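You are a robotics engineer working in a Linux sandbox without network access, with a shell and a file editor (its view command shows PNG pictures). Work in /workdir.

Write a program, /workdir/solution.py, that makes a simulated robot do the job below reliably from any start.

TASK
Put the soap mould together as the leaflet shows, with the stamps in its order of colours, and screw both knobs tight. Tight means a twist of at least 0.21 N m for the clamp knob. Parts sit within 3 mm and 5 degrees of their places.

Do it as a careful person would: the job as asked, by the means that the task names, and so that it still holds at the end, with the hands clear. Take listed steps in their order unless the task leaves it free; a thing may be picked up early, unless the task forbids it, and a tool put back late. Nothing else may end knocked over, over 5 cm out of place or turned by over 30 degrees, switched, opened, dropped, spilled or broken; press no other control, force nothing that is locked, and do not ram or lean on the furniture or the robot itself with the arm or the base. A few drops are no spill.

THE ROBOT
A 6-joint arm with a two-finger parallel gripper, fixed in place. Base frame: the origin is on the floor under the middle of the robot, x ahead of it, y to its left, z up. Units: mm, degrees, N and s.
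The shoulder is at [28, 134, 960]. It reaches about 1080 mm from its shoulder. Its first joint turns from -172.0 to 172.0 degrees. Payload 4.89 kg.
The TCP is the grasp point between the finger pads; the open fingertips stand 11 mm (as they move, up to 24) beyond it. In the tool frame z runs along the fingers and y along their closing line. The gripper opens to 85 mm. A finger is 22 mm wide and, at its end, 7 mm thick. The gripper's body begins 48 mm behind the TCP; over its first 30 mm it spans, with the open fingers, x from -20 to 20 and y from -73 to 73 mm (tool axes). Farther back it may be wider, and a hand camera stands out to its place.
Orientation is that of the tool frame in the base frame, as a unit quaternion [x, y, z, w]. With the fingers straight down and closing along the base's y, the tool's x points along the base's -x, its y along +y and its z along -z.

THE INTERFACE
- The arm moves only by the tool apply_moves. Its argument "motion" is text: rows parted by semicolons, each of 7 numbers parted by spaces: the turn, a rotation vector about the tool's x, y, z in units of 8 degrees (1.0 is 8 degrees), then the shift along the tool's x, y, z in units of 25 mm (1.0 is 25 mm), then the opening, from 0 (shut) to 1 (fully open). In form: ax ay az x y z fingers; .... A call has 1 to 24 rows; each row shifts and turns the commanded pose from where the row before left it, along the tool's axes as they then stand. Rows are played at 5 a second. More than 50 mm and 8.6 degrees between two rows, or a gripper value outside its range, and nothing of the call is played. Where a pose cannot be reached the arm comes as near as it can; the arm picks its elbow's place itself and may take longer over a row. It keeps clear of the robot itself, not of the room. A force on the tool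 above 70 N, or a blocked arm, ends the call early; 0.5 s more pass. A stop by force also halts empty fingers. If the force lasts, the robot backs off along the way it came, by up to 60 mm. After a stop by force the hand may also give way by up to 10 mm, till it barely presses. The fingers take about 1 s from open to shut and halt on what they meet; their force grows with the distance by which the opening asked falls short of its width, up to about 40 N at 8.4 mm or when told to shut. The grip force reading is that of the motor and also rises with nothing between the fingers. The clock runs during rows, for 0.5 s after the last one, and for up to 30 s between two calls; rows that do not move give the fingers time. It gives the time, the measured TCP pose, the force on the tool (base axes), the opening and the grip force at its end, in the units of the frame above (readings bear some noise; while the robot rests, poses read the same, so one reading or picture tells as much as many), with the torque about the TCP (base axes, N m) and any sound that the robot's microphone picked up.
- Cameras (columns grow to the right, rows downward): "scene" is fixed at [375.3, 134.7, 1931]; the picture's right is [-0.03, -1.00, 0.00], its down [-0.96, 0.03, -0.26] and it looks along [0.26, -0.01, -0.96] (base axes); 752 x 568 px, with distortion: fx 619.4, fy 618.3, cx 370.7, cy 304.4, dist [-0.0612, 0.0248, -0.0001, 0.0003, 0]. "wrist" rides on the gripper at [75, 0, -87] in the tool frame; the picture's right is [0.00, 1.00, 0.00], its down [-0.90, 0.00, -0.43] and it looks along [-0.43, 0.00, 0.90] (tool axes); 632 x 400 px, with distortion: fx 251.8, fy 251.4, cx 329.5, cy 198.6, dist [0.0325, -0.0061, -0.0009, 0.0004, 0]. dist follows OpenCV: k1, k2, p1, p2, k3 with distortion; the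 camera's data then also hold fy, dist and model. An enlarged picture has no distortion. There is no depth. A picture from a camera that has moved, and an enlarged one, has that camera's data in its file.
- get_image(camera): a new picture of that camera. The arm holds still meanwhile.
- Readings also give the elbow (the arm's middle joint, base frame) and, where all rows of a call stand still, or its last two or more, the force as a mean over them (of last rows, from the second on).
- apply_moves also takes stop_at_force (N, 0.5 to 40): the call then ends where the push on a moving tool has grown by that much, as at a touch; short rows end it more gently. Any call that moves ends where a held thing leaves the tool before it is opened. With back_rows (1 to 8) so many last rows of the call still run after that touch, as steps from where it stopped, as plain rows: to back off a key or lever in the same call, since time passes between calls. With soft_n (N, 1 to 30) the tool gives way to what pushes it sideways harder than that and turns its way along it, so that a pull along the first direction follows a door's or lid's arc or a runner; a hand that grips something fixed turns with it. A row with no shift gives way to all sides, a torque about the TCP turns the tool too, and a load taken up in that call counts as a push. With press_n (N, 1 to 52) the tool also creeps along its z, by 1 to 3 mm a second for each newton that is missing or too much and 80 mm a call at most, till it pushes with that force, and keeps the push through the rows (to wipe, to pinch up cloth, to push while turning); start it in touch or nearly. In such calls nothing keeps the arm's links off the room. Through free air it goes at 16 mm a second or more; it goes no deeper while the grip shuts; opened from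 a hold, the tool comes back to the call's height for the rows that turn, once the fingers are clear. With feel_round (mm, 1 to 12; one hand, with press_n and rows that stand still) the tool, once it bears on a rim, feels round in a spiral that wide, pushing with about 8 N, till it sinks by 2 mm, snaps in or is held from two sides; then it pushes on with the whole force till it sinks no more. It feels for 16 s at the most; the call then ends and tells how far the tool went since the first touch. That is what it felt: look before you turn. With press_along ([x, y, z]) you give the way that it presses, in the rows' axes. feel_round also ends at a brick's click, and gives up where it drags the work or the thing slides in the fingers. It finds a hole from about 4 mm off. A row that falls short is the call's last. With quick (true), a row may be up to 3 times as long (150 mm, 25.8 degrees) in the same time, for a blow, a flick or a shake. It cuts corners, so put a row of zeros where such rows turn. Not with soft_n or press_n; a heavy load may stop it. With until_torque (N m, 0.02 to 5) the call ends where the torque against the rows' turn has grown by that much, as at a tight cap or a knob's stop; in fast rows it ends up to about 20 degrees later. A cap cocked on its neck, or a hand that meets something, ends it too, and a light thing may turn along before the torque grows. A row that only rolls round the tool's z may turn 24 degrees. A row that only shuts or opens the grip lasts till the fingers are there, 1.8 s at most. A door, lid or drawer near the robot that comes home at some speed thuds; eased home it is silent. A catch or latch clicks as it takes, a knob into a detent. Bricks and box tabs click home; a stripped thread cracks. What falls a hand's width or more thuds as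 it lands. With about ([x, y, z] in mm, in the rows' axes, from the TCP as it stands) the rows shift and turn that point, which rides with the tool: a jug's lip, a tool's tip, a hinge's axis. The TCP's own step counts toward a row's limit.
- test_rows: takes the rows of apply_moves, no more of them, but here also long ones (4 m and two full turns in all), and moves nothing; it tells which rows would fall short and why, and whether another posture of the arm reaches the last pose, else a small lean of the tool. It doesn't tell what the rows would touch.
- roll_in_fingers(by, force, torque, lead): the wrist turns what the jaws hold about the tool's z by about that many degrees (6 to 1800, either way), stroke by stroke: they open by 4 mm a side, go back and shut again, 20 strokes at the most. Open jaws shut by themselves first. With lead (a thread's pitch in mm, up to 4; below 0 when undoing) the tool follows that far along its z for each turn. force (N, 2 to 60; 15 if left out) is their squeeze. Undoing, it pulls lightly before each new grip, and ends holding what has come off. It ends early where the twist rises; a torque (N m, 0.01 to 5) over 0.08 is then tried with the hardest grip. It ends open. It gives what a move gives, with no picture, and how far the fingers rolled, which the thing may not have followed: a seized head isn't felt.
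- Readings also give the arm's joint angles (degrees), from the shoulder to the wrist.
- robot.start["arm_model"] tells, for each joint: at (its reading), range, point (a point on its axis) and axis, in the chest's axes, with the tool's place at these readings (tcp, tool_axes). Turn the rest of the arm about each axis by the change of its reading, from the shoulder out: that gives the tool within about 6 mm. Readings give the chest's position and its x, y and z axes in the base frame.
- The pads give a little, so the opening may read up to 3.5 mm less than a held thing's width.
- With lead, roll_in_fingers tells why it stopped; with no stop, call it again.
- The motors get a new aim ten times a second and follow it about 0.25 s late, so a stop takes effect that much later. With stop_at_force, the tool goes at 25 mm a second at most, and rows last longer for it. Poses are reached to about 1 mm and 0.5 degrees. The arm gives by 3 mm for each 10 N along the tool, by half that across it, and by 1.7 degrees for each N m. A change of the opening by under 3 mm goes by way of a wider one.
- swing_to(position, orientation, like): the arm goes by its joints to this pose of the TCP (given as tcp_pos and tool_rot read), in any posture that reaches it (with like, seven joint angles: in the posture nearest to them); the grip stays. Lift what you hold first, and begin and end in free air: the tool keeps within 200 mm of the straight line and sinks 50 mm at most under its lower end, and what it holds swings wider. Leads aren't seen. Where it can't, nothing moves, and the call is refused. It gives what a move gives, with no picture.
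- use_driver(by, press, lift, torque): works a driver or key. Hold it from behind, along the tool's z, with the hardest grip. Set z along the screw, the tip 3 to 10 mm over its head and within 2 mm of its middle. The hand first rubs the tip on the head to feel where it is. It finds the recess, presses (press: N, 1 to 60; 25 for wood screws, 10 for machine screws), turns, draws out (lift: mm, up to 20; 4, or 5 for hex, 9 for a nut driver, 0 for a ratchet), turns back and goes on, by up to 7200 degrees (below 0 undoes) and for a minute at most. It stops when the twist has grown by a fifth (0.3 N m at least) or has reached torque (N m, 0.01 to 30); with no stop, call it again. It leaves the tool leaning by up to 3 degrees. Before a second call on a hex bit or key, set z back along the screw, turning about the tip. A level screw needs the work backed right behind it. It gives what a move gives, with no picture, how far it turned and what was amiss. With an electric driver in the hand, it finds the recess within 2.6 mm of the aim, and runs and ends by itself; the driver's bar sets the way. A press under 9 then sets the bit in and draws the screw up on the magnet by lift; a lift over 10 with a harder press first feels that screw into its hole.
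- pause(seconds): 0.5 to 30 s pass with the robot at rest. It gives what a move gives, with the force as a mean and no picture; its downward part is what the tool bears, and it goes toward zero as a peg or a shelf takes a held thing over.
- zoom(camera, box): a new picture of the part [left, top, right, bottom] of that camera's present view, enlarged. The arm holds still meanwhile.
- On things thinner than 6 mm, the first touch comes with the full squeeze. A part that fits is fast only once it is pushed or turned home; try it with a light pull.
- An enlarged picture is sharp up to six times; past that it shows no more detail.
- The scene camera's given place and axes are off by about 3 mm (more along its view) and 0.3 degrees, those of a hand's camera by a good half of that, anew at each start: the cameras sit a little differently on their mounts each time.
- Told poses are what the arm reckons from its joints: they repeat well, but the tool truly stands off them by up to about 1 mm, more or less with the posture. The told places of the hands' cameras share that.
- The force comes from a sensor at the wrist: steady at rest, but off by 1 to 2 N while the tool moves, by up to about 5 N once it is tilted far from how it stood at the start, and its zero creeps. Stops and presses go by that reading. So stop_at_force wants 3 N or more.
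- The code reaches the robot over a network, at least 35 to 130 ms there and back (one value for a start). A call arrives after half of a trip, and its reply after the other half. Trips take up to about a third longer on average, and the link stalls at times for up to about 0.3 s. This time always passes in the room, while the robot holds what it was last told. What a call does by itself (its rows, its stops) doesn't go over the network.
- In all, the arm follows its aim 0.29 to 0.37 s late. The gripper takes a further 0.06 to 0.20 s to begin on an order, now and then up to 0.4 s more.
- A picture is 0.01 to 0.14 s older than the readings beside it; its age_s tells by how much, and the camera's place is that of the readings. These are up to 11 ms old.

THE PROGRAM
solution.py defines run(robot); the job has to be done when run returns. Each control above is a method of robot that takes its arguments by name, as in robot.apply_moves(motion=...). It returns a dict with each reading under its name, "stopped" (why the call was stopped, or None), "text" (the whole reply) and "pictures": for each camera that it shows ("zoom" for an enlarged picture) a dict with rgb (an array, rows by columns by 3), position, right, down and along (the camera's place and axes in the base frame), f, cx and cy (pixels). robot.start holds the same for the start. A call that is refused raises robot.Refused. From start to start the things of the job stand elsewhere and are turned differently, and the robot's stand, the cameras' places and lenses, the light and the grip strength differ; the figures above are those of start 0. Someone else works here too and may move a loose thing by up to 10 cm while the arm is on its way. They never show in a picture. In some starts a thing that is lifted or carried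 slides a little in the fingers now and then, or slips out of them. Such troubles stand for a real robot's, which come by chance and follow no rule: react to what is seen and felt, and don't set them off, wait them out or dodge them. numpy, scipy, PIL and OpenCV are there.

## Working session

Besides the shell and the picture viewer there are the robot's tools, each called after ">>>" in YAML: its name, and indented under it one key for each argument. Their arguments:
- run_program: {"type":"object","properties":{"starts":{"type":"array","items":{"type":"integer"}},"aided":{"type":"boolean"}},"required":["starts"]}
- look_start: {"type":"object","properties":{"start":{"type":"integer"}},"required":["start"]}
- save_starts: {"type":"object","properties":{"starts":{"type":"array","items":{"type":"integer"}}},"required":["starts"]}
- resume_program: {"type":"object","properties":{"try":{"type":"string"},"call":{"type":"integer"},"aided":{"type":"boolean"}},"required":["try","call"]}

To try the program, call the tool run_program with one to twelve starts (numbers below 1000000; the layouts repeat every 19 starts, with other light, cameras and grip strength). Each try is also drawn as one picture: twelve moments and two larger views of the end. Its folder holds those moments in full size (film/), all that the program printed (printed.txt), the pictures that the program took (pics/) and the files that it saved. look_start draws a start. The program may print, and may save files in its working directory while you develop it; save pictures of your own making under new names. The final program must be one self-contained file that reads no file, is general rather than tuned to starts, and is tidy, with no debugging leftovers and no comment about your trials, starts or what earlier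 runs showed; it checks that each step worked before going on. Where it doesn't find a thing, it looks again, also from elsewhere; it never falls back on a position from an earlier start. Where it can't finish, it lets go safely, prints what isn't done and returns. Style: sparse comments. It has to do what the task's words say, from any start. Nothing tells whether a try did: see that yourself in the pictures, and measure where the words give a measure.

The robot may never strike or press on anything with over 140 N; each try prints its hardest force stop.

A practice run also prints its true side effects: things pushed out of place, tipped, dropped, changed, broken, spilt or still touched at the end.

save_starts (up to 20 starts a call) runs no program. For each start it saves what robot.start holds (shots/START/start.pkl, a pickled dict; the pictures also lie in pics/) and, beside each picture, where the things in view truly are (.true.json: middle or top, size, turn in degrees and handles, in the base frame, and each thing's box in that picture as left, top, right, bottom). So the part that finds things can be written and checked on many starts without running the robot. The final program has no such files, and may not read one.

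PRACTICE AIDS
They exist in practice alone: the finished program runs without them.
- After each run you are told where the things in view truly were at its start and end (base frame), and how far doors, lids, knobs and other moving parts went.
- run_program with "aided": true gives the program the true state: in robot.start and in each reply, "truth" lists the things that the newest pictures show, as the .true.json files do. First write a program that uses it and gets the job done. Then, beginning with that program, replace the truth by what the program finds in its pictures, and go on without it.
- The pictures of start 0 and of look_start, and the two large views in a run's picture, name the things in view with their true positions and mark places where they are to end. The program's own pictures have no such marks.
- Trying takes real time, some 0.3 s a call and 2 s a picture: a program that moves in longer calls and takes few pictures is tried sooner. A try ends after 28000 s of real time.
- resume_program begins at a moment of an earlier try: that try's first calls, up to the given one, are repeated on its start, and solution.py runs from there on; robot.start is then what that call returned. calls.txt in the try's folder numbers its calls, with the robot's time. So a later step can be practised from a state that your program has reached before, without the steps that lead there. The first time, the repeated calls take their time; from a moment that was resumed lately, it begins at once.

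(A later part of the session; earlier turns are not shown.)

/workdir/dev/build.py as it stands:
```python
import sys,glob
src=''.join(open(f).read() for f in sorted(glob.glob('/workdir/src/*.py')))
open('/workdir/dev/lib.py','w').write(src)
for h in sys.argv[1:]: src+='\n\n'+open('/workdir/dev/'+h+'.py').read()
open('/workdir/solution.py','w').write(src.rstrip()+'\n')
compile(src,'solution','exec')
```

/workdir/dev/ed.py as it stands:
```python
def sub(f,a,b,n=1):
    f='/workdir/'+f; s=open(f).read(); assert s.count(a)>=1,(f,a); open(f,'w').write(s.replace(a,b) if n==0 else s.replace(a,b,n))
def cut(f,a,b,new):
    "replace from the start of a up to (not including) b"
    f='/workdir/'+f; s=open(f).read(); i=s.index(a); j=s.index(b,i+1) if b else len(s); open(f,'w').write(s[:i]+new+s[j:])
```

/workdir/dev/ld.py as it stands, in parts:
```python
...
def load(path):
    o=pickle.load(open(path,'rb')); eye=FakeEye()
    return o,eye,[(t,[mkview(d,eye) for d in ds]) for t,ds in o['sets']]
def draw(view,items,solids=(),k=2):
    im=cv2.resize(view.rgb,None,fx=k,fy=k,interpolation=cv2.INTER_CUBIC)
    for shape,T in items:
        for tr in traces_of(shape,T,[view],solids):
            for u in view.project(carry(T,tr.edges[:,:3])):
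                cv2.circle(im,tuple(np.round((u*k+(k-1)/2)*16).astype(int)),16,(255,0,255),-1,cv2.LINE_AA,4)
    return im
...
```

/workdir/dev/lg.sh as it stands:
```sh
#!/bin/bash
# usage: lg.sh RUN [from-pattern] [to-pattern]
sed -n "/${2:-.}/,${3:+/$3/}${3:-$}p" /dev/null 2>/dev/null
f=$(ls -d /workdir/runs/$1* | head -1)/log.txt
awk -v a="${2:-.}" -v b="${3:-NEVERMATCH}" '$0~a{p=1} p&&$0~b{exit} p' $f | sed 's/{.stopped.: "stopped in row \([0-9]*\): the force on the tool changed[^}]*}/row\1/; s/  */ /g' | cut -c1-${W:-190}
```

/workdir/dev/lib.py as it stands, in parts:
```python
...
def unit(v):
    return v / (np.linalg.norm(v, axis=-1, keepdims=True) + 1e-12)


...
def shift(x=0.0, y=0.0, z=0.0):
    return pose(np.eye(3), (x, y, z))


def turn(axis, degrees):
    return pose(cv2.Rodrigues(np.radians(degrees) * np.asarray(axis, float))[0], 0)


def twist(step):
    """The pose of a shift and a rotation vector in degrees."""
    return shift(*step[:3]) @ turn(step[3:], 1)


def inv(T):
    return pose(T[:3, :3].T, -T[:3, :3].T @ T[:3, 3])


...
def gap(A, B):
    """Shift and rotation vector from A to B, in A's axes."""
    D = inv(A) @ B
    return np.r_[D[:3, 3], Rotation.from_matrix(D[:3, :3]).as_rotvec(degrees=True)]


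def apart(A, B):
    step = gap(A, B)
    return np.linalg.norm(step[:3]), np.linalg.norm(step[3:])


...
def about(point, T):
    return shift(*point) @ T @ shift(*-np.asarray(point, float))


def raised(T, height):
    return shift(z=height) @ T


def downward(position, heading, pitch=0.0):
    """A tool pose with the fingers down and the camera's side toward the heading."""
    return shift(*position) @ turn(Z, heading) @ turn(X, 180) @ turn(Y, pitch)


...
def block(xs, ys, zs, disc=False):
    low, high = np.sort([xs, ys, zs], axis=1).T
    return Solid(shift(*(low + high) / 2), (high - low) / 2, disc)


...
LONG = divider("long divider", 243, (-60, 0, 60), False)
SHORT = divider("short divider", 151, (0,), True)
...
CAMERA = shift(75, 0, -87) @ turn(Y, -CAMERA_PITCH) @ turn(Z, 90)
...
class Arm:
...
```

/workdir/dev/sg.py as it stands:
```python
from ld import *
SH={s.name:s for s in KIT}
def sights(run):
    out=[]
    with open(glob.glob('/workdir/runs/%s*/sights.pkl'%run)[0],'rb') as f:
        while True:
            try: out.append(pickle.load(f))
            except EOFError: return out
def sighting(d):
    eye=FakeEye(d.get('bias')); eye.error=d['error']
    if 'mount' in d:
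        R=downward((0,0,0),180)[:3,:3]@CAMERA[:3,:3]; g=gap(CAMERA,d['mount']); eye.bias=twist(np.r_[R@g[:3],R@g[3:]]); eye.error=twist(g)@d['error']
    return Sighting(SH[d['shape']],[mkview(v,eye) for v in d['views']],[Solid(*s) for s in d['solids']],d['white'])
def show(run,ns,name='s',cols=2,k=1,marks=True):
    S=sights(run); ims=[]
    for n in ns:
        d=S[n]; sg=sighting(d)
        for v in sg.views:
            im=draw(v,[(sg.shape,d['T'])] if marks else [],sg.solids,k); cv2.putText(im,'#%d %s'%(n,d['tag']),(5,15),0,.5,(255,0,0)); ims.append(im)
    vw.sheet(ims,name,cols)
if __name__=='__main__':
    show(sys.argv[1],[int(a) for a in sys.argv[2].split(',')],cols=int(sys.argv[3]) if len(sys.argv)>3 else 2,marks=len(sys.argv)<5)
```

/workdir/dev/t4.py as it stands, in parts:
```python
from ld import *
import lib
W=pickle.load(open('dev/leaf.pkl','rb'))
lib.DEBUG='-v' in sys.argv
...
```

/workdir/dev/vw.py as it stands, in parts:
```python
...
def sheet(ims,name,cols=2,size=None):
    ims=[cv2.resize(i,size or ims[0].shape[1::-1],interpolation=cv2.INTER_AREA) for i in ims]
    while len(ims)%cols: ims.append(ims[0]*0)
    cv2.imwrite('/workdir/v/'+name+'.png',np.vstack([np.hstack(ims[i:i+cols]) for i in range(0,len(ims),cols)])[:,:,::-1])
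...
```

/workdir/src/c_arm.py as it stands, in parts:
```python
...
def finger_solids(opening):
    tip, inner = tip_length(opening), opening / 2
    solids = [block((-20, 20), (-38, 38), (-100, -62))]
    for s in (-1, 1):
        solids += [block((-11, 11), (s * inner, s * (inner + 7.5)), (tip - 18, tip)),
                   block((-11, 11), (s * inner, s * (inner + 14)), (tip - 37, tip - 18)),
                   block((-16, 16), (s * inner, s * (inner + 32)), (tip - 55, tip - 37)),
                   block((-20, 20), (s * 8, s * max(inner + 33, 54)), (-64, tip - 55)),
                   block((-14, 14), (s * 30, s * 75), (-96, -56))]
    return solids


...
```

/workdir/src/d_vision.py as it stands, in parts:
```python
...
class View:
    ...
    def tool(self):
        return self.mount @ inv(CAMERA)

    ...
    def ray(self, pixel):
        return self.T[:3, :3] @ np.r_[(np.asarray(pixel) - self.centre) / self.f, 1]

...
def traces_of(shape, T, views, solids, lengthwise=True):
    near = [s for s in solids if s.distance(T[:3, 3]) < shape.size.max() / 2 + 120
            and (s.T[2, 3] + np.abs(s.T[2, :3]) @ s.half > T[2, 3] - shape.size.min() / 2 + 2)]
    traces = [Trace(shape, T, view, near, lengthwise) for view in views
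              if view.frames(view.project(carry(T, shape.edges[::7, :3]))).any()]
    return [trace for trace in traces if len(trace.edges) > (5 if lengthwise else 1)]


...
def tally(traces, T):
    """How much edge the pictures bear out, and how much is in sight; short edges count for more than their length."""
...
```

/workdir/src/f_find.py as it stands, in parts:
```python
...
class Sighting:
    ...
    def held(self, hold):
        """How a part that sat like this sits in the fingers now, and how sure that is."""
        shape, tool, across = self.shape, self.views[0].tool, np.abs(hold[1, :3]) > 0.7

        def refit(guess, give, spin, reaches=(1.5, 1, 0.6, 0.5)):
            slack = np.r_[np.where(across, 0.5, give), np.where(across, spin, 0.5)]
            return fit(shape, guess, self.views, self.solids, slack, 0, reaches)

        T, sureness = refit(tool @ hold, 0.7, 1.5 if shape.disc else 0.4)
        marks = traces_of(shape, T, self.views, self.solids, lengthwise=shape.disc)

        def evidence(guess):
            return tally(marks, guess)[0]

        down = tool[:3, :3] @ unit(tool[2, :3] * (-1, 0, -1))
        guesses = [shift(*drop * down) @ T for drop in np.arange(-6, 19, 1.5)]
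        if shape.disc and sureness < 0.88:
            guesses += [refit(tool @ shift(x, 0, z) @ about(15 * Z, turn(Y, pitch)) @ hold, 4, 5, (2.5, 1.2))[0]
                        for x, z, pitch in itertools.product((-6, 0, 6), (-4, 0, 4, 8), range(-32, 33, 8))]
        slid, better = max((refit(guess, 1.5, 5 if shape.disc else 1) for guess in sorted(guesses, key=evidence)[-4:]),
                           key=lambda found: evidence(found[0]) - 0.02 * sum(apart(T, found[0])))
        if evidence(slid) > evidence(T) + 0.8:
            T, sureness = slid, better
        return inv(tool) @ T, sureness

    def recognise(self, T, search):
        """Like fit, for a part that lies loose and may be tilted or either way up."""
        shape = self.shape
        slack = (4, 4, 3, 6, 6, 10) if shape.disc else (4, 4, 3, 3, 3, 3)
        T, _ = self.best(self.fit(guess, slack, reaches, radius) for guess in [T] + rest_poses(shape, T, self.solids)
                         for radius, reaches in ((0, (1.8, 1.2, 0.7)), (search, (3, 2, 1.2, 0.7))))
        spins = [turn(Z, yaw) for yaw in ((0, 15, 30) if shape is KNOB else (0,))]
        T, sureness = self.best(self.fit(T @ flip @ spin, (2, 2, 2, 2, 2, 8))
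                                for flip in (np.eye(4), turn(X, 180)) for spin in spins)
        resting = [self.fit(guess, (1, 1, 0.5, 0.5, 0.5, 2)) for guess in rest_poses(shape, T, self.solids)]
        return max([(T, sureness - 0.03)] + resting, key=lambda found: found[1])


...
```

```bash
cd /workdir; ./py - <<'E'
from ed import *
cut('src/f_find.py','        T, sureness = refit(tool @ hold, 0.7','    def recognise','''        T, sureness = refit(tool @ hold, *((1, 1.5) if shape.disc else (0.1, 0.1)), (2.5, 1.5, 0.8, 0.5))
        marks = traces_of(shape, T, self.views, self.solids, lengthwise=shape.disc)
        down = tool[:3, :3] @ unit(tool[2, :3] * (-1, 0, -1))
        level = np.cross(down, tool[:3, 1])

        def merit(guess):
            way = (guess - T)[:3, 3]
            return tally(marks, guess)[0] - 0.25 * min(abs(way @ level), 4) ** 2 - min(0.4 * abs(way @ down), 1.2)

        guesses = []
        if not shape.disc:
            guesses = [shift(*aside * level + drop * down) @ T for aside in np.arange(-3, 3.1, 0.75) for drop in range(-6, 19)]
        elif sureness < 0.88:
            guesses = [refit(tool @ shift(x, 0, z) @ about(15 * Z, turn(Y, pitch)) @ hold, 4, 5, (2.5, 1.2))[0]
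                       for x, z, pitch in itertools.product((-6, 0, 6), (-4, 0, 4, 8), range(-32, 33, 8))]
        fits = [refit(guess, 1, 3 if shape.disc else 0.7) for guess in sorted(guesses, key=merit)[-5:] + [T]]
        T, sureness = max(fits, key=lambda found: merit(found[0]))
        return inv(tool) @ T, sureness

''')
sub('dev/sg.py',"""
    if 'mount' in d:
        R=downward((0,0,0),180)[:3,:3]@CAMERA[:3,:3]; g=gap(CAMERA,d['mount']); eye.bias=twist(np.r_[R@g[:3],R@g[3:]]); eye.error=twist(g)@d['error']""","")
E
python dev/build.py log
cat > dev/t10.py <<'E'
from sg import *
rng=np.random.default_rng(0); res={}
for run in sys.argv[1:]:
    S=sights(run); bad=False
    for n,d in enumerate(S):
        if d['tag']=='pick': bad=False
        if d['tag']!='hold': continue
        sg=sighting(d); tool=sg.views[0].tool; h0=inv(tool)@d['T0']; h1=inv(tool)@d['T']
        D=lambda h,h0:np.r_[h[:3,3]-h0[:3,3],gap(np.eye(4),h@inv(h0))[3:]][[0,2,4]]
        if sg.shape in (SHORT,LONG) and np.abs(D(h1,h0)).max()>1.5: bad=True
        if bad or sg.shape.disc and n%4: continue
        for drop in (0,0,4,10):
            if drop and sg.shape.disc: drop/=2
            prior=shift(*rng.normal(0,.5,3))@inv(tool)@raised(d['T'],drop)@turn(Y,rng.normal(0,.2+.3*(drop>0)))
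            t=time.time(); h,s=sg.held(prior); e=D(h,h1); key=(sg.shape.name.split()[-1] if 'stamp' in sg.shape.name else sg.shape.name+(' x%+d'%(15*round(h0[0,3]/15))),drop)
            res.setdefault(key,[]).append(np.r_[e,s,time.time()-t])
            if np.abs(e).max()>2 or s<.7: print(run[-2:],n,key,e,'%.2f'%s)
for k in sorted(res): a=np.array(res[k]); print(k,len(a),'rms',np.sqrt((a[:,:3]**2).mean(0)),'min s %.2f t %.1f'%(a[:,3].min(),a[:,4].mean()))
E
./py dev/t10.py 021_start38 021_start39 021_start45 021_start46 021_start47 021_start49
```

```text
38 8 ('stamp', 5.0) [-2.04 -6.37  2.05] 0.78
38 54 ('mould end x+30', 4) [ 1.41 -3.55 -0.88] 0.94
38 55 ('mould end x+30', 10) [  1.1  -10.08   1.02] 0.73
38 66 ('mould end x+30', 10) [  0.88 -10.19   0.3 ] 0.65
38 71 ('long divider x+30', 4) [-0.86 -3.23  0.01] 0.86
38 71 ('long divider x+30', 10) [-0.84 -3.28  0.09] 0.85
38 75 ('short divider x+30', 10) [-0.67 -8.35  0.48] 0.91
38 76 ('short divider x+30', 10) [ -1.49 -10.38  -0.52] 0.83
38 80 ('short divider x+30', 10) [ 0.61 -9.46 -1.93] 0.90
39 8 ('stamp', 5.0) [ 2.41 -5.17 -1.96] 0.84
39 52 ('mould end x+30', 4) [ 1.   -2.49 -0.67] 0.86
39 52 ('mould end x+30', 10) [  1.16 -11.18  -0.43] 0.70
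39 53 ('mould end x+30', 4) [ 1.56 -3.98 -0.87] 0.89
39 53 ('mould end x+30', 10) [ 0.5  -9.02  0.93] 0.74
39 57 ('mould end x+30', 10) [  0.74 -10.04   0.05] 0.70
39 58 ('mould end x+30', 4) [ 1.67 -3.8  -0.49] 0.91
39 58 ('mould end x+30', 10) [ 0.24 -9.14  0.07] 0.74
39 67 ('short divider x+30', 10) [  0.52 -10.3    0.63] 0.91
39 68 ('short divider x+30', 4) [-0.09 -3.94  0.15] 0.91
39 68 ('short divider x+30', 10) [ -0.61 -10.59  -0.34] 0.86
39 77 ('short divider x-30', 4) [ 0.87 -3.3   0.16] 0.92
39 112 ('short divider x+30', 4) [-3.85 -3.53 -0.39] 0.80
45 8 ('stamp', 5.0) [ 1.54 -3.34 -1.46] 0.79
45 52 ('mould end x+30', 4) [ 1.07 -2.12 -0.03] 0.94
45 52 ('mould end x+30', 10) [ 1.06 -9.91  0.1 ] 0.68
45 53 ('mould end x+30', 4) [ 1.44 -3.57 -1.27] 0.90
45 58 ('mould end x+30', 4) [ 0.94 -2.04 -0.13] 0.93
45 58 ('mould end x+30', 10) [ 0.71 -9.85 -0.17] 0.66
45 74 ('short divider x-30', 4) [-0.51  2.36  0.72] 0.91
45 81 ('short divider x-30', 4) [ 0.39 -3.64 -0.83] 0.93
45 82 ('short divider x-30', 4) [ 0.4  -3.64 -0.82] 0.93
45 118 ('short divider x-15', 10) [-1.47  2.11  1.95] 0.91
46 8 ('stamp', 5.0) [ 1.62 -3.45 -1.25] 0.80
46 20 ('stamp', 5.0) [-1.96 -6.09  6.39] 0.84
46 40 ('stamp', 5.0) [-1.8  -6.33  7.14] 0.75
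46 59 ('mould end x+30', 10) [ 0.67 -9.61 -0.1 ] 0.73
46 74 ('short divider x+30', 4) [-0.39 -4.83  0.2 ] 0.91
46 74 ('short divider x+30', 10) [ 0.39 -9.61 -0.64] 0.89
46 75 ('short divider x+30', 4) [-0.09 -4.81 -0.32] 0.91
46 75 ('short divider x+30', 10) [  0.11 -10.33  -0.1 ] 0.89
46 86 ('short divider x+30', 4) [ 0.13 -4.76  0.46] 0.91
46 86 ('short divider x+30', 10) [  0.1  -10.17   0.49] 0.89
46 87 ('short divider x+30', 4) [ 0.09 -5.01  0.48] 0.91
46 87 ('short divider x+30', 10) [-0.07 -9.97  1.36] 0.86
46 91 ('short divider x+30', 4) [-0.35 -3.22 -0.64] 0.91
46 91 ('short divider x+30', 10) [ -0.71 -10.79  -0.41] 0.83
46 92 ('short divider x+30', 4) [-0.68 -2.67  0.23] 0.90
46 92 ('short divider x+30', 10) [  0.25 -10.31   0.57] 0.87
46 93 ('short divider x+30', 4) [ 0.38 -2.61  0.51] 0.91
46 93 ('short divider x+30', 10) [-0.49 -8.6  -0.37] 0.89
46 97 ('clamp bar x+0', 10) [ 0.65  3.96 -0.08] 0.71
46 101 ('clamp bar x+0', 10) [ 0.77 -9.51  0.19] 0.66
46 105 ('clamp bar x+0', 10) [0.92 5.68 0.18] 0.64
46 113 ('clamp bar x+0', 10) [ 0.89  5.38 -0.3 ] 0.68
46 118 ('clamp bar x+0', 10) [ 2.35 -9.54  0.35] 0.67
47 8 ('stamp', 5.0) [ 1.48 -3.05 -1.08] 0.79
47 12 ('stamp', 5.0) [ 0.76 -1.36  2.81] 0.87
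47 52 ('mould end x+30', 10) [  0.71 -10.    -0.2 ] 0.65
47 53 ('mould end x+30', 0) [ 1.66 -3.38  0.16] 0.88
47 53 ('mould end x+30', 4) [ 1.6  -5.21 -2.1 ] 0.89
47 53 ('mould end x+30', 10) [ 0.36 -9.51  0.65] 0.68
47 57 ('mould end x+30', 10) [  0.96 -10.62  -1.15] 0.63
47 58 ('mould end x+30', 4) [ 1.04 -2.58 -0.67] 0.93
47 96 ('long divider x+0', 10) [-5.9  -8.52  0.68] 0.66
47 97 ('long divider x+0', 4) [ 3.14 -2.59 -0.07] 0.88
47 97 ('long divider x+0', 10) [ 7.89 -6.59 -0.28] 0.85
49 8 ('stamp', 5.0) [-1.64 -6.6   7.38] 0.74
49 12 ('stamp', 5.0) [  1.43  -1.02 -12.59] 0.84
49 32 ('stamp', 2.0) [ 0.6  -1.24  3.2 ] 0.89
49 32 ('stamp', 5.0) [ 0.92 -1.74  3.47] 0.88
49 52 ('mould end x+30', 10) [  0.64 -10.67  -0.65] 0.70
49 53 ('mould end x+30', 4) [ 1.32 -3.45 -1.  ] 0.90
49 53 ('mould end x+30', 10) [  0.57 -10.25  -0.23] 0.75
49 57 ('mould end x+30', 10) [ 0.63 -9.99  0.21] 0.69
49 58 ('mould end x+30', 4) [ 1.41 -3.21  0.01] 0.90
49 68 ('short divider x+30', 10) [ 0.35 -9.97 -0.22] 0.88
49 69 ('short divider x+30', 10) [-0.37 -9.96  0.36] 0.83
49 73 ('short divider x+30', 10) [-0.33 -9.98  0.13] 0.87
49 74 ('short divider x+30', 4) [-0.46 -4.17  0.16] 0.91
49 74 ('short divider x+30', 10) [-0.27 -8.93  0.2 ] 0.88
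49 78 ('short divider x+30', 10) [ 0.36 -9.99  0.96] 0.88
49 79 ('short divider x+30', 4) [-0.6  -3.2  -0.56] 0.91
49 79 ('short divider x+30', 10) [ -0.33 -10.5    0.81] 0.83
49 83 ('clamp bar x+0', 10) [-0.11 -9.78  0.76] 0.65
49 84 ('clamp bar x+0', 10) [-0.37 -9.5  -0.12] 0.68
49 88 ('clamp bar x+0', 10) [ -1.82 -10.35  -0.37] 0.57
49 89 ('clamp bar x+0', 10) [-1.76 -7.54 -0.59] 0.73
('clamp bar x+0', 0) 48 rms [0.25 0.14 0.22] min s 0.84 t 0.3
('clamp bar x+0', 4) 24 rms [0.29 0.64 0.71] min s 0.92 t 0.3
('clamp bar x+0', 10) 24 rms [0.81 5.05 0.39] min s 0.57 t 0.3
('knob x+0', 0) 4 rms [0.07 0.05 0.24] min s 0.94 t 0.0
('knob x+0', 2.0) 2 rms [0.09 0.11 0.17] min s 0.94 t 0.0
('knob x+0', 5.0) 2 rms [0.45 0.43 0.85] min s 0.94 t 1.0
('long divider x+0', 0) 4 rms [0.42 0.33 0.03] min s 0.84 t 0.2
('long divider x+0', 4) 2 rms [2.23 1.84 0.05] min s 0.88 t 0.3
('long divider x+0', 10) 2 rms [6.97 7.62 0.52] min s 0.66 t 0.2
('long divider x+30', 0) 24 rms [0.07 0.17 0.12] min s 0.90 t 0.3
('long divider x+30', 4) 12 rms [0.25 0.94 0.18] min s 0.86 t 0.3
('long divider x+30', 10) 12 rms [0.24 0.96 0.19] min s 0.85 t 0.3
('mould end x+15', 0) 4 rms [0.15 0.22 0.04] min s 0.93 t 0.3
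('mould end x+15', 4) 2 rms [0.28 0.45 0.09] min s 0.93 t 0.3
('mould end x+15', 10) 2 rms [0.15 0.29 0.1 ] min s 0.93 t 0.4
('mould end x+30', 0) 44 rms [0.38 0.68 0.19] min s 0.88 t 0.2
('mould end x+30', 4) 22 rms [1.11 2.6  0.78] min s 0.86 t 0.2
('mould end x+30', 10) 22 rms [0.66 8.28 0.47] min s 0.63 t 0.2
('mould end x-45', 0) 4 rms [0.09 0.09 0.03] min s 0.93 t 0.3
('mould end x-45', 4) 2 rms [0.01 0.04 0.04] min s 0.93 t 0.4
('mould end x-45', 10) 2 rms [0.18 0.5  0.07] min s 0.93 t 0.4
('mould side x+0', 0) 48 rms [0.09 0.11 0.1 ] min s 0.89 t 0.3
('mould side x+0', 4) 24 rms [0.23 0.25 0.29] min s 0.88 t 0.3
('mould side x+0', 10) 24 rms [0.13 0.14 0.17] min s 0.89 t 0.3
('short divider x+15', 0) 4 rms [0.2  0.27 0.07] min s 0.90 t 0.5
('short divider x+15', 4) 2 rms [0.26 1.01 0.14] min s 0.87 t 0.4
('short divider x+15', 10) 2 rms [0.31 0.38 0.07] min s 0.92 t 0.4
('short divider x+30', 0) 38 rms [0.44 0.35 0.26] min s 0.91 t 0.2
('short divider x+30', 4) 19 rms [1.03 3.07 0.45] min s 0.80 t 0.2
('short divider x+30', 10) 19 rms [0.53 9.66 0.71] min s 0.83 t 0.2
('short divider x-15', 0) 4 rms [0.21 0.31 0.27] min s 0.93 t 0.3
('short divider x-15', 4) 2 rms [0.7  1.02 0.87] min s 0.93 t 0.3
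('short divider x-15', 10) 2 rms [1.04 1.5  1.38] min s 0.91 t 0.3
('short divider x-30', 0) 8 rms [0.09 0.32 0.08] min s 0.87 t 0.2
('short divider x-30', 4) 4 rms [0.58 3.28 0.69] min s 0.91 t 0.2
('short divider x-30', 10) 4 rms [0.22 0.77 0.15] min s 0.88 t 0.2
('stamp', 0) 52 rms [0.18 0.27 0.31] min s 0.85 t 0.2
('stamp', 2.0) 26 rms [0.21 0.38 0.77] min s 0.85 t 0.2
('stamp', 5.0) 26 rms [1.17 3.01 3.65] min s 0.74 t 0.8
```

```bash
cd /workdir; cat > dev/tmp.py <<'E'
from sg import *
ims=[]
for run,n in (('021_start39',52),('021_start49',53),('021_start49',88),('021_start49',8)):
    d=sights(run)[n]; sg=sighting(d); print(len(sg.views),[(v.f,v.centre) for v in sg.views])
    for v in sg.views: ims.append(draw(v,[(sg.shape,d['T'])],sg.solids,1))
vw.sheet(ims,'s',3)
d=sights('021_start39')[72]; v=sighting(d).views[1]
for px in ((332,332),(310,322),(332,280)):
    r=v.tool[:3,:3].T@v.ray(px); print(px,np.degrees(np.arctan2(-r[0],r[2])),r/r[2])
E
./py dev/tmp.py
```

```text
2 [(606.5, array([321.6, 470. ])), (598.1, array([321.5,  78.1]))]
2 [(599.8, array([315.3, 464.7])), (591.2, array([315.3,  84.8]))]
2 [(598.3, array([310.6, 463.6])), (589.8, array([310.6,  79.9]))]
1 [(1202.6, array([313.6,  13.4]))]
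(332, 332) 59.93882076201985 [-1.73  0.02  1.  ]
(310, 322) 59.429286354891936 [-1.69 -0.03  1.  ]
(332, 280) 57.22422868633417 [-1.55  0.02  1.  ]
```

View /workdir/v/s.png

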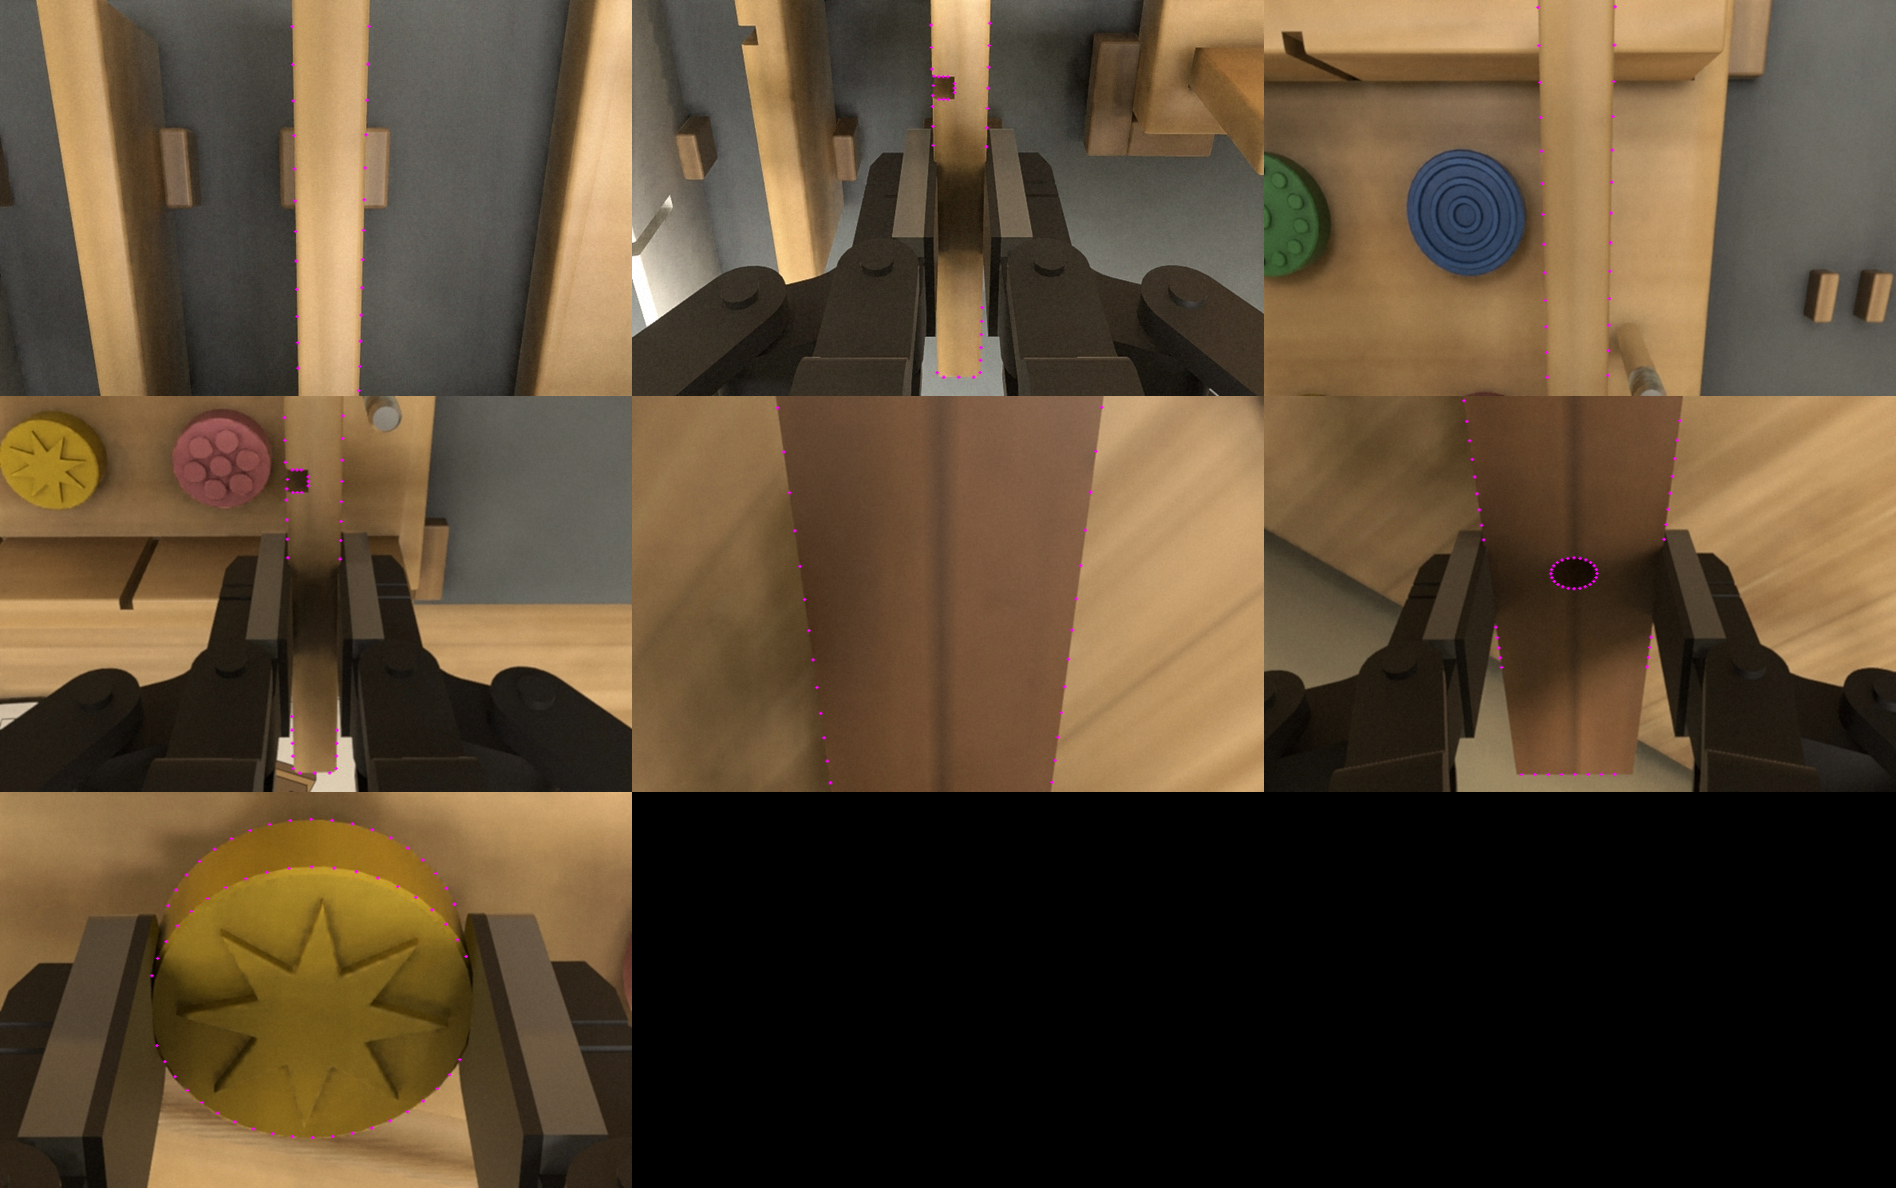

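```bash
cd /workdir; ./py - <<'E'
from ed import *
sub('src/c_arm.py','block((-20, 20), (-38, 38), (-100, -62))','block((-20, 20), (-38, 38), (-100, -54))')
sub('src/f_find.py','''        marks = traces_of(shape, T, self.views, self.solids, lengthwise=shape.disc)
        down = tool[:3, :3] @ unit(tool[2, :3] * (-1, 0, -1))
        level = np.cross(down, tool[:3, 1])
''','''        down = tool[:3, :3] @ unit(tool[2, :3] * (-1, 0, -1))
        level = np.cross(down, tool[:3, 1])
        marks = traces_of(shape, shift(*DEVDROP * down) @ T, self.views, self.solids, lengthwise=shape.disc)
''')
sub('dev/t10.py',"            t=time.time(); h,s","            lib.DEVDROP=drop*(not sg.shape.disc); t=time.time(); h,s")
sub('dev/t10.py',"rng=","import lib\nrng=")
E
python dev/build.py log; ./py dev/t10.py 021_start38 021_start39 021_start45 021_start46 021_start47 021_start49
```

```text
38 8 ('stamp', 5.0) [-2.04 -6.37  2.05] 0.78
38 71 ('long divider x+30', 4) [-0.85 -3.24  0.02] 0.84
38 71 ('long divider x+30', 10) [0.45 3.76 0.42] 0.91
39 8 ('stamp', 5.0) [ 2.41 -5.17 -1.96] 0.84
39 53 ('mould end x+30', 4) [ 1.56 -3.98 -0.87] 0.89
39 58 ('mould end x+30', 4) [ 1.67 -3.8  -0.49] 0.91
39 77 ('short divider x-30', 4) [ 0.76 -3.46 -0.18] 0.88
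39 112 ('short divider x+30', 4) [-3.85 -3.53 -0.39] 0.80
45 8 ('stamp', 5.0) [ 1.54 -3.34 -1.46] 0.79
45 53 ('mould end x+30', 4) [ 1.44 -3.57 -1.27] 0.90
45 81 ('short divider x-30', 4) [ 0.34 -2.55 -0.53] 0.94
45 82 ('short divider x-30', 4) [ 0.38 -2.82 -0.55] 0.93
46 8 ('stamp', 5.0) [ 1.62 -3.45 -1.25] 0.80
46 20 ('stamp', 5.0) [-1.96 -6.09  6.39] 0.84
46 40 ('stamp', 5.0) [-1.8  -6.33  7.14] 0.75
46 87 ('short divider x+30', 4) [ 0.77 -2.23  0.42] 0.92
46 87 ('short divider x+30', 10) [ 0.04 -2.65  1.29] 0.92
46 97 ('clamp bar x+0', 10) [ 0.65  3.96 -0.08] 0.71
46 101 ('clamp bar x+0', 10) [ 0.77 -9.51  0.19] 0.66
46 113 ('clamp bar x+0', 10) [ 0.89  5.38 -0.3 ] 0.68
47 8 ('stamp', 5.0) [ 1.48 -3.05 -1.08] 0.79
47 12 ('stamp', 5.0) [ 0.76 -1.36  2.81] 0.87
47 53 ('mould end x+30', 0) [ 1.66 -3.38  0.16] 0.88
47 53 ('mould end x+30', 4) [ 1.6  -5.21 -2.1 ] 0.89
47 53 ('mould end x+30', 10) [-1.24 -6.18  0.77] 0.80
47 96 ('long divider x+0', 10) [-5.9  -8.52  0.68] 0.66
47 97 ('long divider x+0', 4) [ 3.14 -2.59 -0.07] 0.88
47 97 ('long divider x+0', 10) [ 7.89 -6.59 -0.28] 0.85
49 8 ('stamp', 5.0) [-1.64 -6.6   7.38] 0.74
49 12 ('stamp', 5.0) [  1.43  -1.02 -12.59] 0.84
49 32 ('stamp', 2.0) [ 0.6  -1.24  3.2 ] 0.89
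49 32 ('stamp', 5.0) [ 0.92 -1.74  3.47] 0.88
49 53 ('mould end x+30', 4) [ 0.93 -2.38 -0.69] 0.90
49 58 ('mould end x+30', 4) [ 1.41 -3.21  0.01] 0.90
49 74 ('short divider x+30', 4) [-0.46 -4.17  0.16] 0.91
49 74 ('short divider x+30', 10) [-0.31 -4.7   0.16] 0.91
49 84 ('clamp bar x+0', 10) [-1.73 -9.01  0.09] 0.73
('clamp bar x+0', 0) 48 rms [0.25 0.27 0.31] min s 0.84 t 0.4
('clamp bar x+0', 4) 24 rms [0.27 0.57 0.67] min s 0.92 t 0.3
('clamp bar x+0', 10) 24 rms [0.5  3.01 0.31] min s 0.66 t 0.3
('knob x+0', 0) 4 rms [0.07 0.05 0.24] min s 0.94 t 0.1
('knob x+0', 2.0) 2 rms [0.09 0.11 0.17] min s 0.94 t 0.1
('knob x+0', 5.0) 2 rms [0.45 0.43 0.85] min s 0.94 t 1.1
('long divider x+0', 0) 4 rms [0.42 0.33 0.03] min s 0.84 t 0.2
('long divider x+0', 4) 2 rms [2.23 1.84 0.05] min s 0.88 t 0.2
('long divider x+0', 10) 2 rms [6.97 7.62 0.52] min s 0.66 t 0.3
('long divider x+30', 0) 24 rms [0.08 0.32 0.41] min s 0.89 t 0.3
('long divider x+30', 4) 12 rms [0.25 0.99 0.44] min s 0.84 t 0.4
('long divider x+30', 10) 12 rms [0.14 1.1  0.36] min s 0.91 t 0.4
('mould end x+15', 0) 4 rms [0.15 0.22 0.04] min s 0.93 t 0.2
('mould end x+15', 4) 2 rms [0.28 0.45 0.09] min s 0.93 t 0.2
('mould end x+15', 10) 2 rms [0.12 0.21 0.05] min s 0.93 t 0.3
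('mould end x+30', 0) 44 rms [0.38 0.68 0.19] min s 0.88 t 0.2
('mould end x+30', 4) 22 rms [0.94 2.17 0.69] min s 0.89 t 0.2
('mould end x+30', 10) 22 rms [0.41 1.4  0.27] min s 0.80 t 0.2
('mould end x-45', 0) 4 rms [0.09 0.09 0.03] min s 0.93 t 0.4
('mould end x-45', 4) 2 rms [0.01 0.04 0.05] min s 0.94 t 0.4
('mould end x-45', 10) 2 rms [0.08 0.1  0.03] min s 0.94 t 0.4
('mould side x+0', 0) 48 rms [0.09 0.1  0.1 ] min s 0.91 t 0.3
('mould side x+0', 4) 24 rms [0.21 0.28 0.21] min s 0.92 t 0.3
('mould side x+0', 10) 24 rms [0.15 0.16 0.2 ] min s 0.91 t 0.3
('short divider x+15', 0) 4 rms [0.2  0.27 0.07] min s 0.90 t 0.3
('short divider x+15', 4) 2 rms [0.14 1.   0.18] min s 0.89 t 0.3
('short divider x+15', 10) 2 rms [0.01 0.02 0.03] min s 0.91 t 0.3
('short divider x+30', 0) 38 rms [0.44 0.35 0.26] min s 0.91 t 0.2
('short divider x+30', 4) 19 rms [1.08 1.51 0.46] min s 0.80 t 0.2
('short divider x+30', 10) 19 rms [0.53 1.44 0.65] min s 0.91 t 0.2
('short divider x-15', 0) 4 rms [0.21 0.31 0.27] min s 0.93 t 0.3
('short divider x-15', 4) 2 rms [0.7  1.02 0.87] min s 0.93 t 0.3
('short divider x-15', 10) 2 rms [0.16 0.24 0.21] min s 0.93 t 0.4
('short divider x-30', 0) 8 rms [0.1  0.35 0.09] min s 0.88 t 0.3
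('short divider x-30', 4) 4 rms [0.47 2.61 0.48] min s 0.88 t 0.3
('short divider x-30', 10) 4 rms [0.21 0.74 0.14] min s 0.88 t 0.3
('stamp', 0) 52 rms [0.18 0.27 0.31] min s 0.85 t 0.2
('stamp', 2.0) 26 rms [0.21 0.38 0.77] min s 0.85 t 0.2
('stamp', 5.0) 26 rms [1.17 3.01 3.65] min s 0.74 t 0.9
```

```bash
cd /workdir; ./py - <<'E'
from ed import *
cut('src/f_find.py','        def merit(guess):','    def recognise','''        def merit(guess):
            way, turned = (guess - T)[:3, 3], apart(guess, T)[1] / (8 if shape.disc else 1)
            doubt = 0.3 * min(abs(way @ level), 4) ** 2 + min(0.3 * abs(way @ down), 1) + 0.5 * min(turned, 2) ** 2
            return tally(marks, guess)[0] - doubt

        guesses = [shift(*aside * level + drop * down) @ T
                   for aside, drop in itertools.product(np.arange(-3, 3.1, 0.75), range(-6, 19))]
        if shape.disc and sureness < 0.88:
            guesses += [refit(tool @ shift(x, 0, z) @ about(15 * Z, turn(Y, pitch)) @ hold, 4, 5, (2.5, 1.2))[0]
                        for x, z, pitch in itertools.product((-6, 0, 6), (-4, 0, 4, 8), range(-32, 33, 8))]
        fits = [refit(guess, 0.8, 3 if shape.disc else 0.5) for guess in sorted(guesses, key=merit)[-5:] + [T]]
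        T, sureness = max(fits, key=lambda found: merit(found[0]))
        return inv(tool) @ T, sureness

''')
sub('src/f_find.py',"refit(tool @ hold, *((1, 1.5) if shape.disc else (0.1, 0.1)), (2.5, 1.5, 0.8, 0.5))","refit(tool @ hold, 0.1, 0.1, (2.5, 1.5, 0.8, 0.5))")
sub('src/f_find.py',"        if shape.disc and sureness < 0.88:\n","        if shape.disc and refit(max(guesses, key=merit), 1, 3)[1] < 0.85:\n")
E
python dev/build.py log; ./py dev/t10.py 021_start38 021_start39 021_start45 021_start46 021_start47 021_start49
```

```text
38 66 ('mould end x+30', 4) [ 1.53 -2.34  1.13] 0.93
38 71 ('long divider x+30', 4) [-0.85 -3.25  0.03] 0.84
38 71 ('long divider x+30', 10) [0.46 3.74 0.43] 0.91
39 53 ('mould end x+30', 4) [ 1.67 -3.85 -0.41] 0.90
39 58 ('mould end x+30', 4) [ 1.36 -3.12 -0.35] 0.93
39 77 ('short divider x-30', 4) [-0.75  3.85  0.62] 0.90
45 53 ('mould end x+30', 4) [ 0.97 -2.75 -1.3 ] 0.91
45 81 ('short divider x-30', 4) [ 0.41 -2.63 -0.49] 0.94
45 82 ('short divider x-30', 4) [ 0.46 -3.16 -0.34] 0.93
46 87 ('short divider x+30', 4) [ 0.8  -2.32  0.49] 0.92
46 87 ('short divider x+30', 10) [ 0.06 -2.75  1.35] 0.92
46 97 ('clamp bar x+0', 10) [ 0.65  4.   -0.09] 0.72
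46 101 ('clamp bar x+0', 10) [ 0.55 -9.61  0.14] 0.74
46 105 ('clamp bar x+0', 4) [-0.66 -4.09  0.07] 0.79
46 113 ('clamp bar x+0', 10) [ 0.88  5.4  -0.22] 0.68
47 52 ('mould end x+30', 4) [ 1.49 -2.37  1.12] 0.94
47 53 ('mould end x+30', 0) [ 1.21 -2.5   0.07] 0.90
47 53 ('mould end x+30', 4) [ 0.07 -6.29 -0.07] 0.73
47 53 ('mould end x+30', 10) [-1.19 -6.25  0.79] 0.77
47 97 ('long divider x+0', 4) [ 3.16 -2.56  0.03] 0.88
47 97 ('long divider x+0', 10) [ 7.88 -6.59 -0.26] 0.85
49 32 ('stamp', 2.0) [ 0.8  -1.55  3.37] 0.89
49 32 ('stamp', 5.0) [ 1.56 -2.79  4.21] 0.87
49 53 ('mould end x+30', 4) [ 0.72 -2.44 -1.09] 0.92
49 74 ('short divider x+30', 4) [ 0.8 -3.7  0.5] 0.91
49 74 ('short divider x+30', 10) [-0.33 -4.85  0.18] 0.91
49 84 ('clamp bar x+0', 10) [-1.58 -8.21  0.1 ] 0.73
('clamp bar x+0', 0) 48 rms [0.3  0.37 0.24] min s 0.88 t 0.4
('clamp bar x+0', 4) 24 rms [0.3  0.92 0.45] min s 0.79 t 0.4
('clamp bar x+0', 10) 24 rms [0.46 2.94 0.31] min s 0.68 t 0.4
('knob x+0', 0) 4 rms [0.25 0.32 0.28] min s 0.94 t 1.4
('knob x+0', 2.0) 2 rms [0.46 0.6  0.28] min s 0.94 t 1.2
('knob x+0', 5.0) 2 rms [0.34 0.37 0.48] min s 0.94 t 1.3
('long divider x+0', 0) 4 rms [0.43 0.33 0.03] min s 0.84 t 0.2
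('long divider x+0', 4) 2 rms [2.24 1.82 0.02] min s 0.88 t 0.2
('long divider x+0', 10) 2 rms [5.58 4.67 0.2 ] min s 0.82 t 0.2
('long divider x+30', 0) 24 rms [0.08 0.35 0.21] min s 0.90 t 0.4
('long divider x+30', 4) 12 rms [0.25 0.99 0.39] min s 0.84 t 0.4
('long divider x+30', 10) 12 rms [0.14 1.09 0.31] min s 0.91 t 0.4
('mould end x+15', 0) 4 rms [0.18 0.27 0.04] min s 0.93 t 0.4
('mould end x+15', 4) 2 rms [0.28 0.46 0.11] min s 0.93 t 0.4
('mould end x+15', 10) 2 rms [0.11 0.25 0.18] min s 0.93 t 0.4
('mould end x+30', 0) 44 rms [0.28 0.51 0.15] min s 0.90 t 0.3
('mould end x+30', 4) 22 rms [0.83 2.12 0.59] min s 0.73 t 0.3
('mould end x+30', 10) 22 rms [0.47 1.46 0.33] min s 0.77 t 0.3
('mould end x-45', 0) 4 rms [0.19 0.18 0.07] min s 0.93 t 0.4
('mould end x-45', 4) 2 rms [0.31 0.21 0.23] min s 0.93 t 0.4
('mould end x-45', 10) 2 rms [0.19 0.18 0.11] min s 0.94 t 0.4
('mould side x+0', 0) 48 rms [0.12 0.15 0.13] min s 0.91 t 0.4
('mould side x+0', 4) 24 rms [0.3  0.43 0.33] min s 0.92 t 0.4
('mould side x+0', 10) 24 rms [0.2  0.26 0.26] min s 0.92 t 0.4
('short divider x+15', 0) 4 rms [0.26 0.35 0.09] min s 0.91 t 0.6
('short divider x+15', 4) 2 rms [0.14 1.05 0.28] min s 0.89 t 0.6
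('short divider x+15', 10) 2 rms [0.02 0.01 0.04] min s 0.91 t 0.5
('short divider x+30', 0) 38 rms [0.38 0.35 0.21] min s 0.91 t 0.3
('short divider x+30', 4) 19 rms [0.61 1.18 0.46] min s 0.91 t 0.3
('short divider x+30', 10) 19 rms [0.53 1.49 0.68] min s 0.91 t 0.3
('short divider x-15', 0) 4 rms [0.1  0.15 0.11] min s 0.93 t 0.3
('short divider x-15', 4) 2 rms [0.08 0.19 0.08] min s 0.92 t 0.3
('short divider x-15', 10) 2 rms [0.11 0.22 0.12] min s 0.93 t 0.3
('short divider x-30', 0) 8 rms [0.12 0.36 0.1 ] min s 0.88 t 0.3
('short divider x-30', 4) 4 rms [0.51 2.87 0.6 ] min s 0.90 t 0.3
('short divider x-30', 10) 4 rms [0.18 0.78 0.13] min s 0.88 t 0.3
('stamp', 0) 52 rms [0.32 0.46 0.41] min s 0.85 t 0.8
('stamp', 2.0) 26 rms [0.62 0.91 0.94] min s 0.87 t 0.8
('stamp', 5.0) 26 rms [0.68 1.01 1.15] min s 0.87 t 0.8
```

```bash
cd /workdir; W=170 dev/lg.sh 021_start38 "PLACE 15" | grep -v stock | awk '!/TROUBLE there is no clear/ || c++<3' | head -70; tail -5 runs/021_start38/printed.txt
```

```text
 549 922.2 PLACE 15 short divider
 553 928.0 inspect#90 short divider [-46.6 278.5 -3.8 89.9 -0. 1.4] [-0.1 0.2 0.1] 0.98
 553 928.0 plan stage c13.2 play 14 tool [ -54.9 278.3 19.9 -179.8 45. -178.5] -> [-176.4 230. 65.8 180. -45. 179.9]
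 556 939.2 pick#91 [ 0.5 0.4 0.2 0.1 -0. 0.1] 0.92
 561 947.9 TROUBLE the fingers did not close on the short divider
 568 958.8 inspect#92 short divider [-44.7 285.3 -3.1 90. 0.2 5.3] [ 1.5 0.3 -7. ] 0.51
 568 958.8 TROUBLE a short divider is not where it was
 588 982.1 inspect#97 short divider [-45.1 290.7 -3.9 89.7 -0.1 5.3] [-0. -0.5 0.1] 0.97
 588 982.1 plan stage c13.2 play 14 tool [ -53.4 290. 19.8 -179.6 45.1 -174.4] -> [-176.4 230. 65.8 180. -45. 179.9]
 591 991.5 pick#98 [ 0.8 0.5 0.1 0.2 -0. 0. ] 0.91
 599 1009.0 TROUBLE the fingers did not close on the short divider
 606 1019.6 inspect#99 short divider [-52.1 288.7 -5.3 119.6 -0.2 0. ] [-8. -2. 1.2] 0.91
 606 1019.6 plan stage c17.8 play 14 tool [ -52.2 279.5 15.1 -160.4 -0.2 0. ] -> [-200. -280. 6.5 180. 0. 89.9]
 611 1036.4 pick#100 [ 0.2 -0. -0.1 0.2 -0. -0. ] 0.95
 618 1047.1 apply_moves {} F [-6.4, 16.4, 23.9] w 11.2 39.7 z 795.1
 619 1048.8 apply_moves {} F [-6.3, 15.9, 23.9] w 10.8 39.4 z 795.2
 619 1050.2 TROUBLE the fingers did not close on the short divider
 620 1050.2 apply_moves {} F [-5.9, 16.1, 23.8] w 10.8 39.3 z 795.3
 626 1064.5 inspect#101 short divider [-50.2 288.8 -5.5 122.6 -0.1 0. ] [ 1.7 -0.2 0.2] 0.95
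 626 1064.5 plan stage c20.4 play 14 tool [ -50.2 280.1 15. -165.4 -0.1 0. ] -> [-200. -280. 6.5 180. 0. 89.9]
 630 1079.1 pick#102 [0.3 0. 0. 0.1 0.1 0.1] 0.81
 634 1084.9 apply_moves {} F [-5.5, 15.7, 25.5] w 12.0 39.9 z 794.8
 635 1086.7 apply_moves {} F [-5.0, 15.5, 25.6] w 11.6 40.0 z 794.9
 635 1088.0 TROUBLE the fingers did not close on the short divider
 636 1088.0 apply_moves {} F [-5.0, 15.6, 25.7] w 11.6 39.7 z 795.0
 642 1101.8 inspect#103 short divider [-48.7 288.8 -5.6 122.3 -0. 0. ] [ 1.2 -0.1 0.1] 0.94
 642 1101.8 plan stage c20.4 play 14 tool [ -48.7 280.2 14.9 -165.7 -0. 0. ] -> [-200. -280. 6.5 180. 0. 89.9]
 646 1115.2 pick#104 [0.1 0.1 0.1 0.1 0. 0.1] 0.80
 653 1126.0 apply_moves {} F [-4.2, 14.7, 25.1] w 12.0 39.8 z 795.1
 654 1127.8 apply_moves {} F [-4.1, 14.5, 25.2] w 12.0 39.5 z 795.3
 654 1129.1 TROUBLE the fingers did not close on the short divider
 655 1129.1 apply_moves {} F [-3.8, 14.5, 25.1] w 12.0 39.4 z 795.3
 661 1143.6 inspect#105 short divider [-45.6 285.9 -4.4 117.2 0.3 0.3] [3.1 2.6 1.7] 0.28
 661 1143.6 TROUBLE a short divider is not where it was
 681 1166.3 inspect#110 short divider [-46.5 290.8 2.1 179.9 0.2 180. ] [ 0.2 -0.4 0. ] 0.96
 681 1166.3 plan stage c13.0 play 14 tool [-54. 290.7 25.2 179.9 37.2 179.9] -> [-176.9 -460. 55.9 180. -53. 179.9]
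 684 1171.2 pick#111 [-0.2 0.2 -0.5 0.1 0. -0.1] 0.86
 692 1181.7 hold#112 [-0. 0.6 -0.6 0.4 0.3 0.1] 0.93 w 4.0 
 696 1189.5 hold#113 [-0.1 0.2 0.1 -0.1 0.1 -0.1] 0.93 w 4.0 
 700 1196.8 TROUBLE there is no clear way for the hand
 702 1199.1 apply_moves {'out of reach, approached as far as the arm can': 'row 2 (row 2: joint 3 at its end (1 is at the shoulder); short by 4.0 mm and 0.0 degrees)'} F 
 702 1200.7 TROUBLE there is no clear way for the hand
 704 1202.5 apply_moves {'out of reach, approached as far as the arm can': 'row 1 (row 1: joint 3 at its end (1 is at the shoulder); short by 9.0 mm and 0.0 degrees)'} F 
 704 1203.6 TROUBLE there is no clear way for the hand
 706 1205.6 apply_moves {'out of reach, approached as far as the arm can': 'row 1 (row 1: joint 3 at its end (1 is at the shoulder); short by 9.0 mm and 0.0 degrees)'} F 
 708 1208.8 apply_moves {'out of reach, approached as far as the arm can': 'row 1 (row 1: joint 3 at its end (1 is at the shoulder); short by 9.0 mm and 0.0 degrees)'} F 
 710 1212.0 apply_moves {'out of reach, approached as far as the arm can': 'row 1 (row 1: joint 3 at its end (1 is at the shoulder); short by 9.0 mm and 0.0 degrees)'} F 
 712 1215.2 apply_moves {'out of reach, approached as far as the arm can': 'row 1 (row 1: joint 3 at its end (1 is at the shoulder); short by 9.0 mm and 0.0 degrees)'} F 
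 712 1216.3 TROUBLE the short divider could not be fitted
there is no clear way for the hand; trying again
there is no clear way for the hand; trying again
Stopped: the short divider could not be fitted.
Stopped: there is no clear way for the hand.
Not done: short divider, clamp bar, clamp bar, knob, knob.
```

```bash
cd /workdir; cat > dev/tmp.py <<'E'
from ld import *
s=pickle.load(open(sorted(glob.glob('shots/*/start.pkl'))[0],'rb'))
print(s['arm_model'])
d=pickle.load(open('runs/021_start38/state15.pkl','rb'))
arm=Arm.__new__(Arm); arm.origin=d['origin']; print(d['mould'][:3,3],arm.origin)
E
./py dev/tmp.py; sed -n '700,704p' runs/021_start38/calls.txt | cut -c1-300; grep -m2 "out of reach" runs/021_start38/log.txt | cut -c1-400
```

```text
{'at': [13.43, -8.36, 0.0, 106.11, 97.81, 90.04, 13.4], 'range': [[-170.0, 170.0], [-95.0, 112.0], [0.0, 0.0], [2.0, 164.0], [-66.0, 273.0], [-170.0, 170.0], [-175.0, 175.0]], 'point': [[60.0, 0.0, 0.0], [27.9, 134.2, 0.0], [27.9, 134.2, 0.0], [-1.7, -7.5, 420.5], [376.1, 82.7, 367.6], [346.6, 206.2, 367.6], [443.9, 229.4, 267.7]], 'axis': [[0.0, 0.0, 1.0], [-0.2323, 0.9726, 0.0], [0.0, 0.0, 0.0], [-0.2323, 0.9726, 0.0], [0.2323, -0.9726, 0.0], [-0.9726, -0.2323, -0.001], [0.0011, -0.0005, -1.0]], 'slides': [False, False, False, False, False, False, False], 'tcp': [444.1, 229.3, 125.6], 'tool_axes': [[-1.0, -0.0006, -0.0011], [-0.0006, 1.0, -0.0005], [0.0011, -0.0005, -1.0]]}
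[816.26 126.92 766.15] [ 60.1   0.2 960.1]
700 1196.8 s apply_moves
701 1199.1 s apply_moves
702 1200.7 s apply_moves
703 1202.5 s apply_moves
704 1203.6 s apply_moves
 702 1199.1      apply_moves {'out of reach, approached as far as the arm can': 'row 2 (row 2: joint 3 at its end (1 is at the shoulder); short by 4.0 mm and 0.0 degrees)'} F [-1.6, 0.3, 0.6] w 18.0 0.0 z 857.5
 704 1202.5      apply_moves {'out of reach, approached as far as the arm can': 'row 1 (row 1: joint 3 at its end (1 is at the shoulder); short by 9.0 mm and 0.0 degrees)'} F [-1.5, 0.6, 0.4] w 18.0 0.1 z 859.1
```

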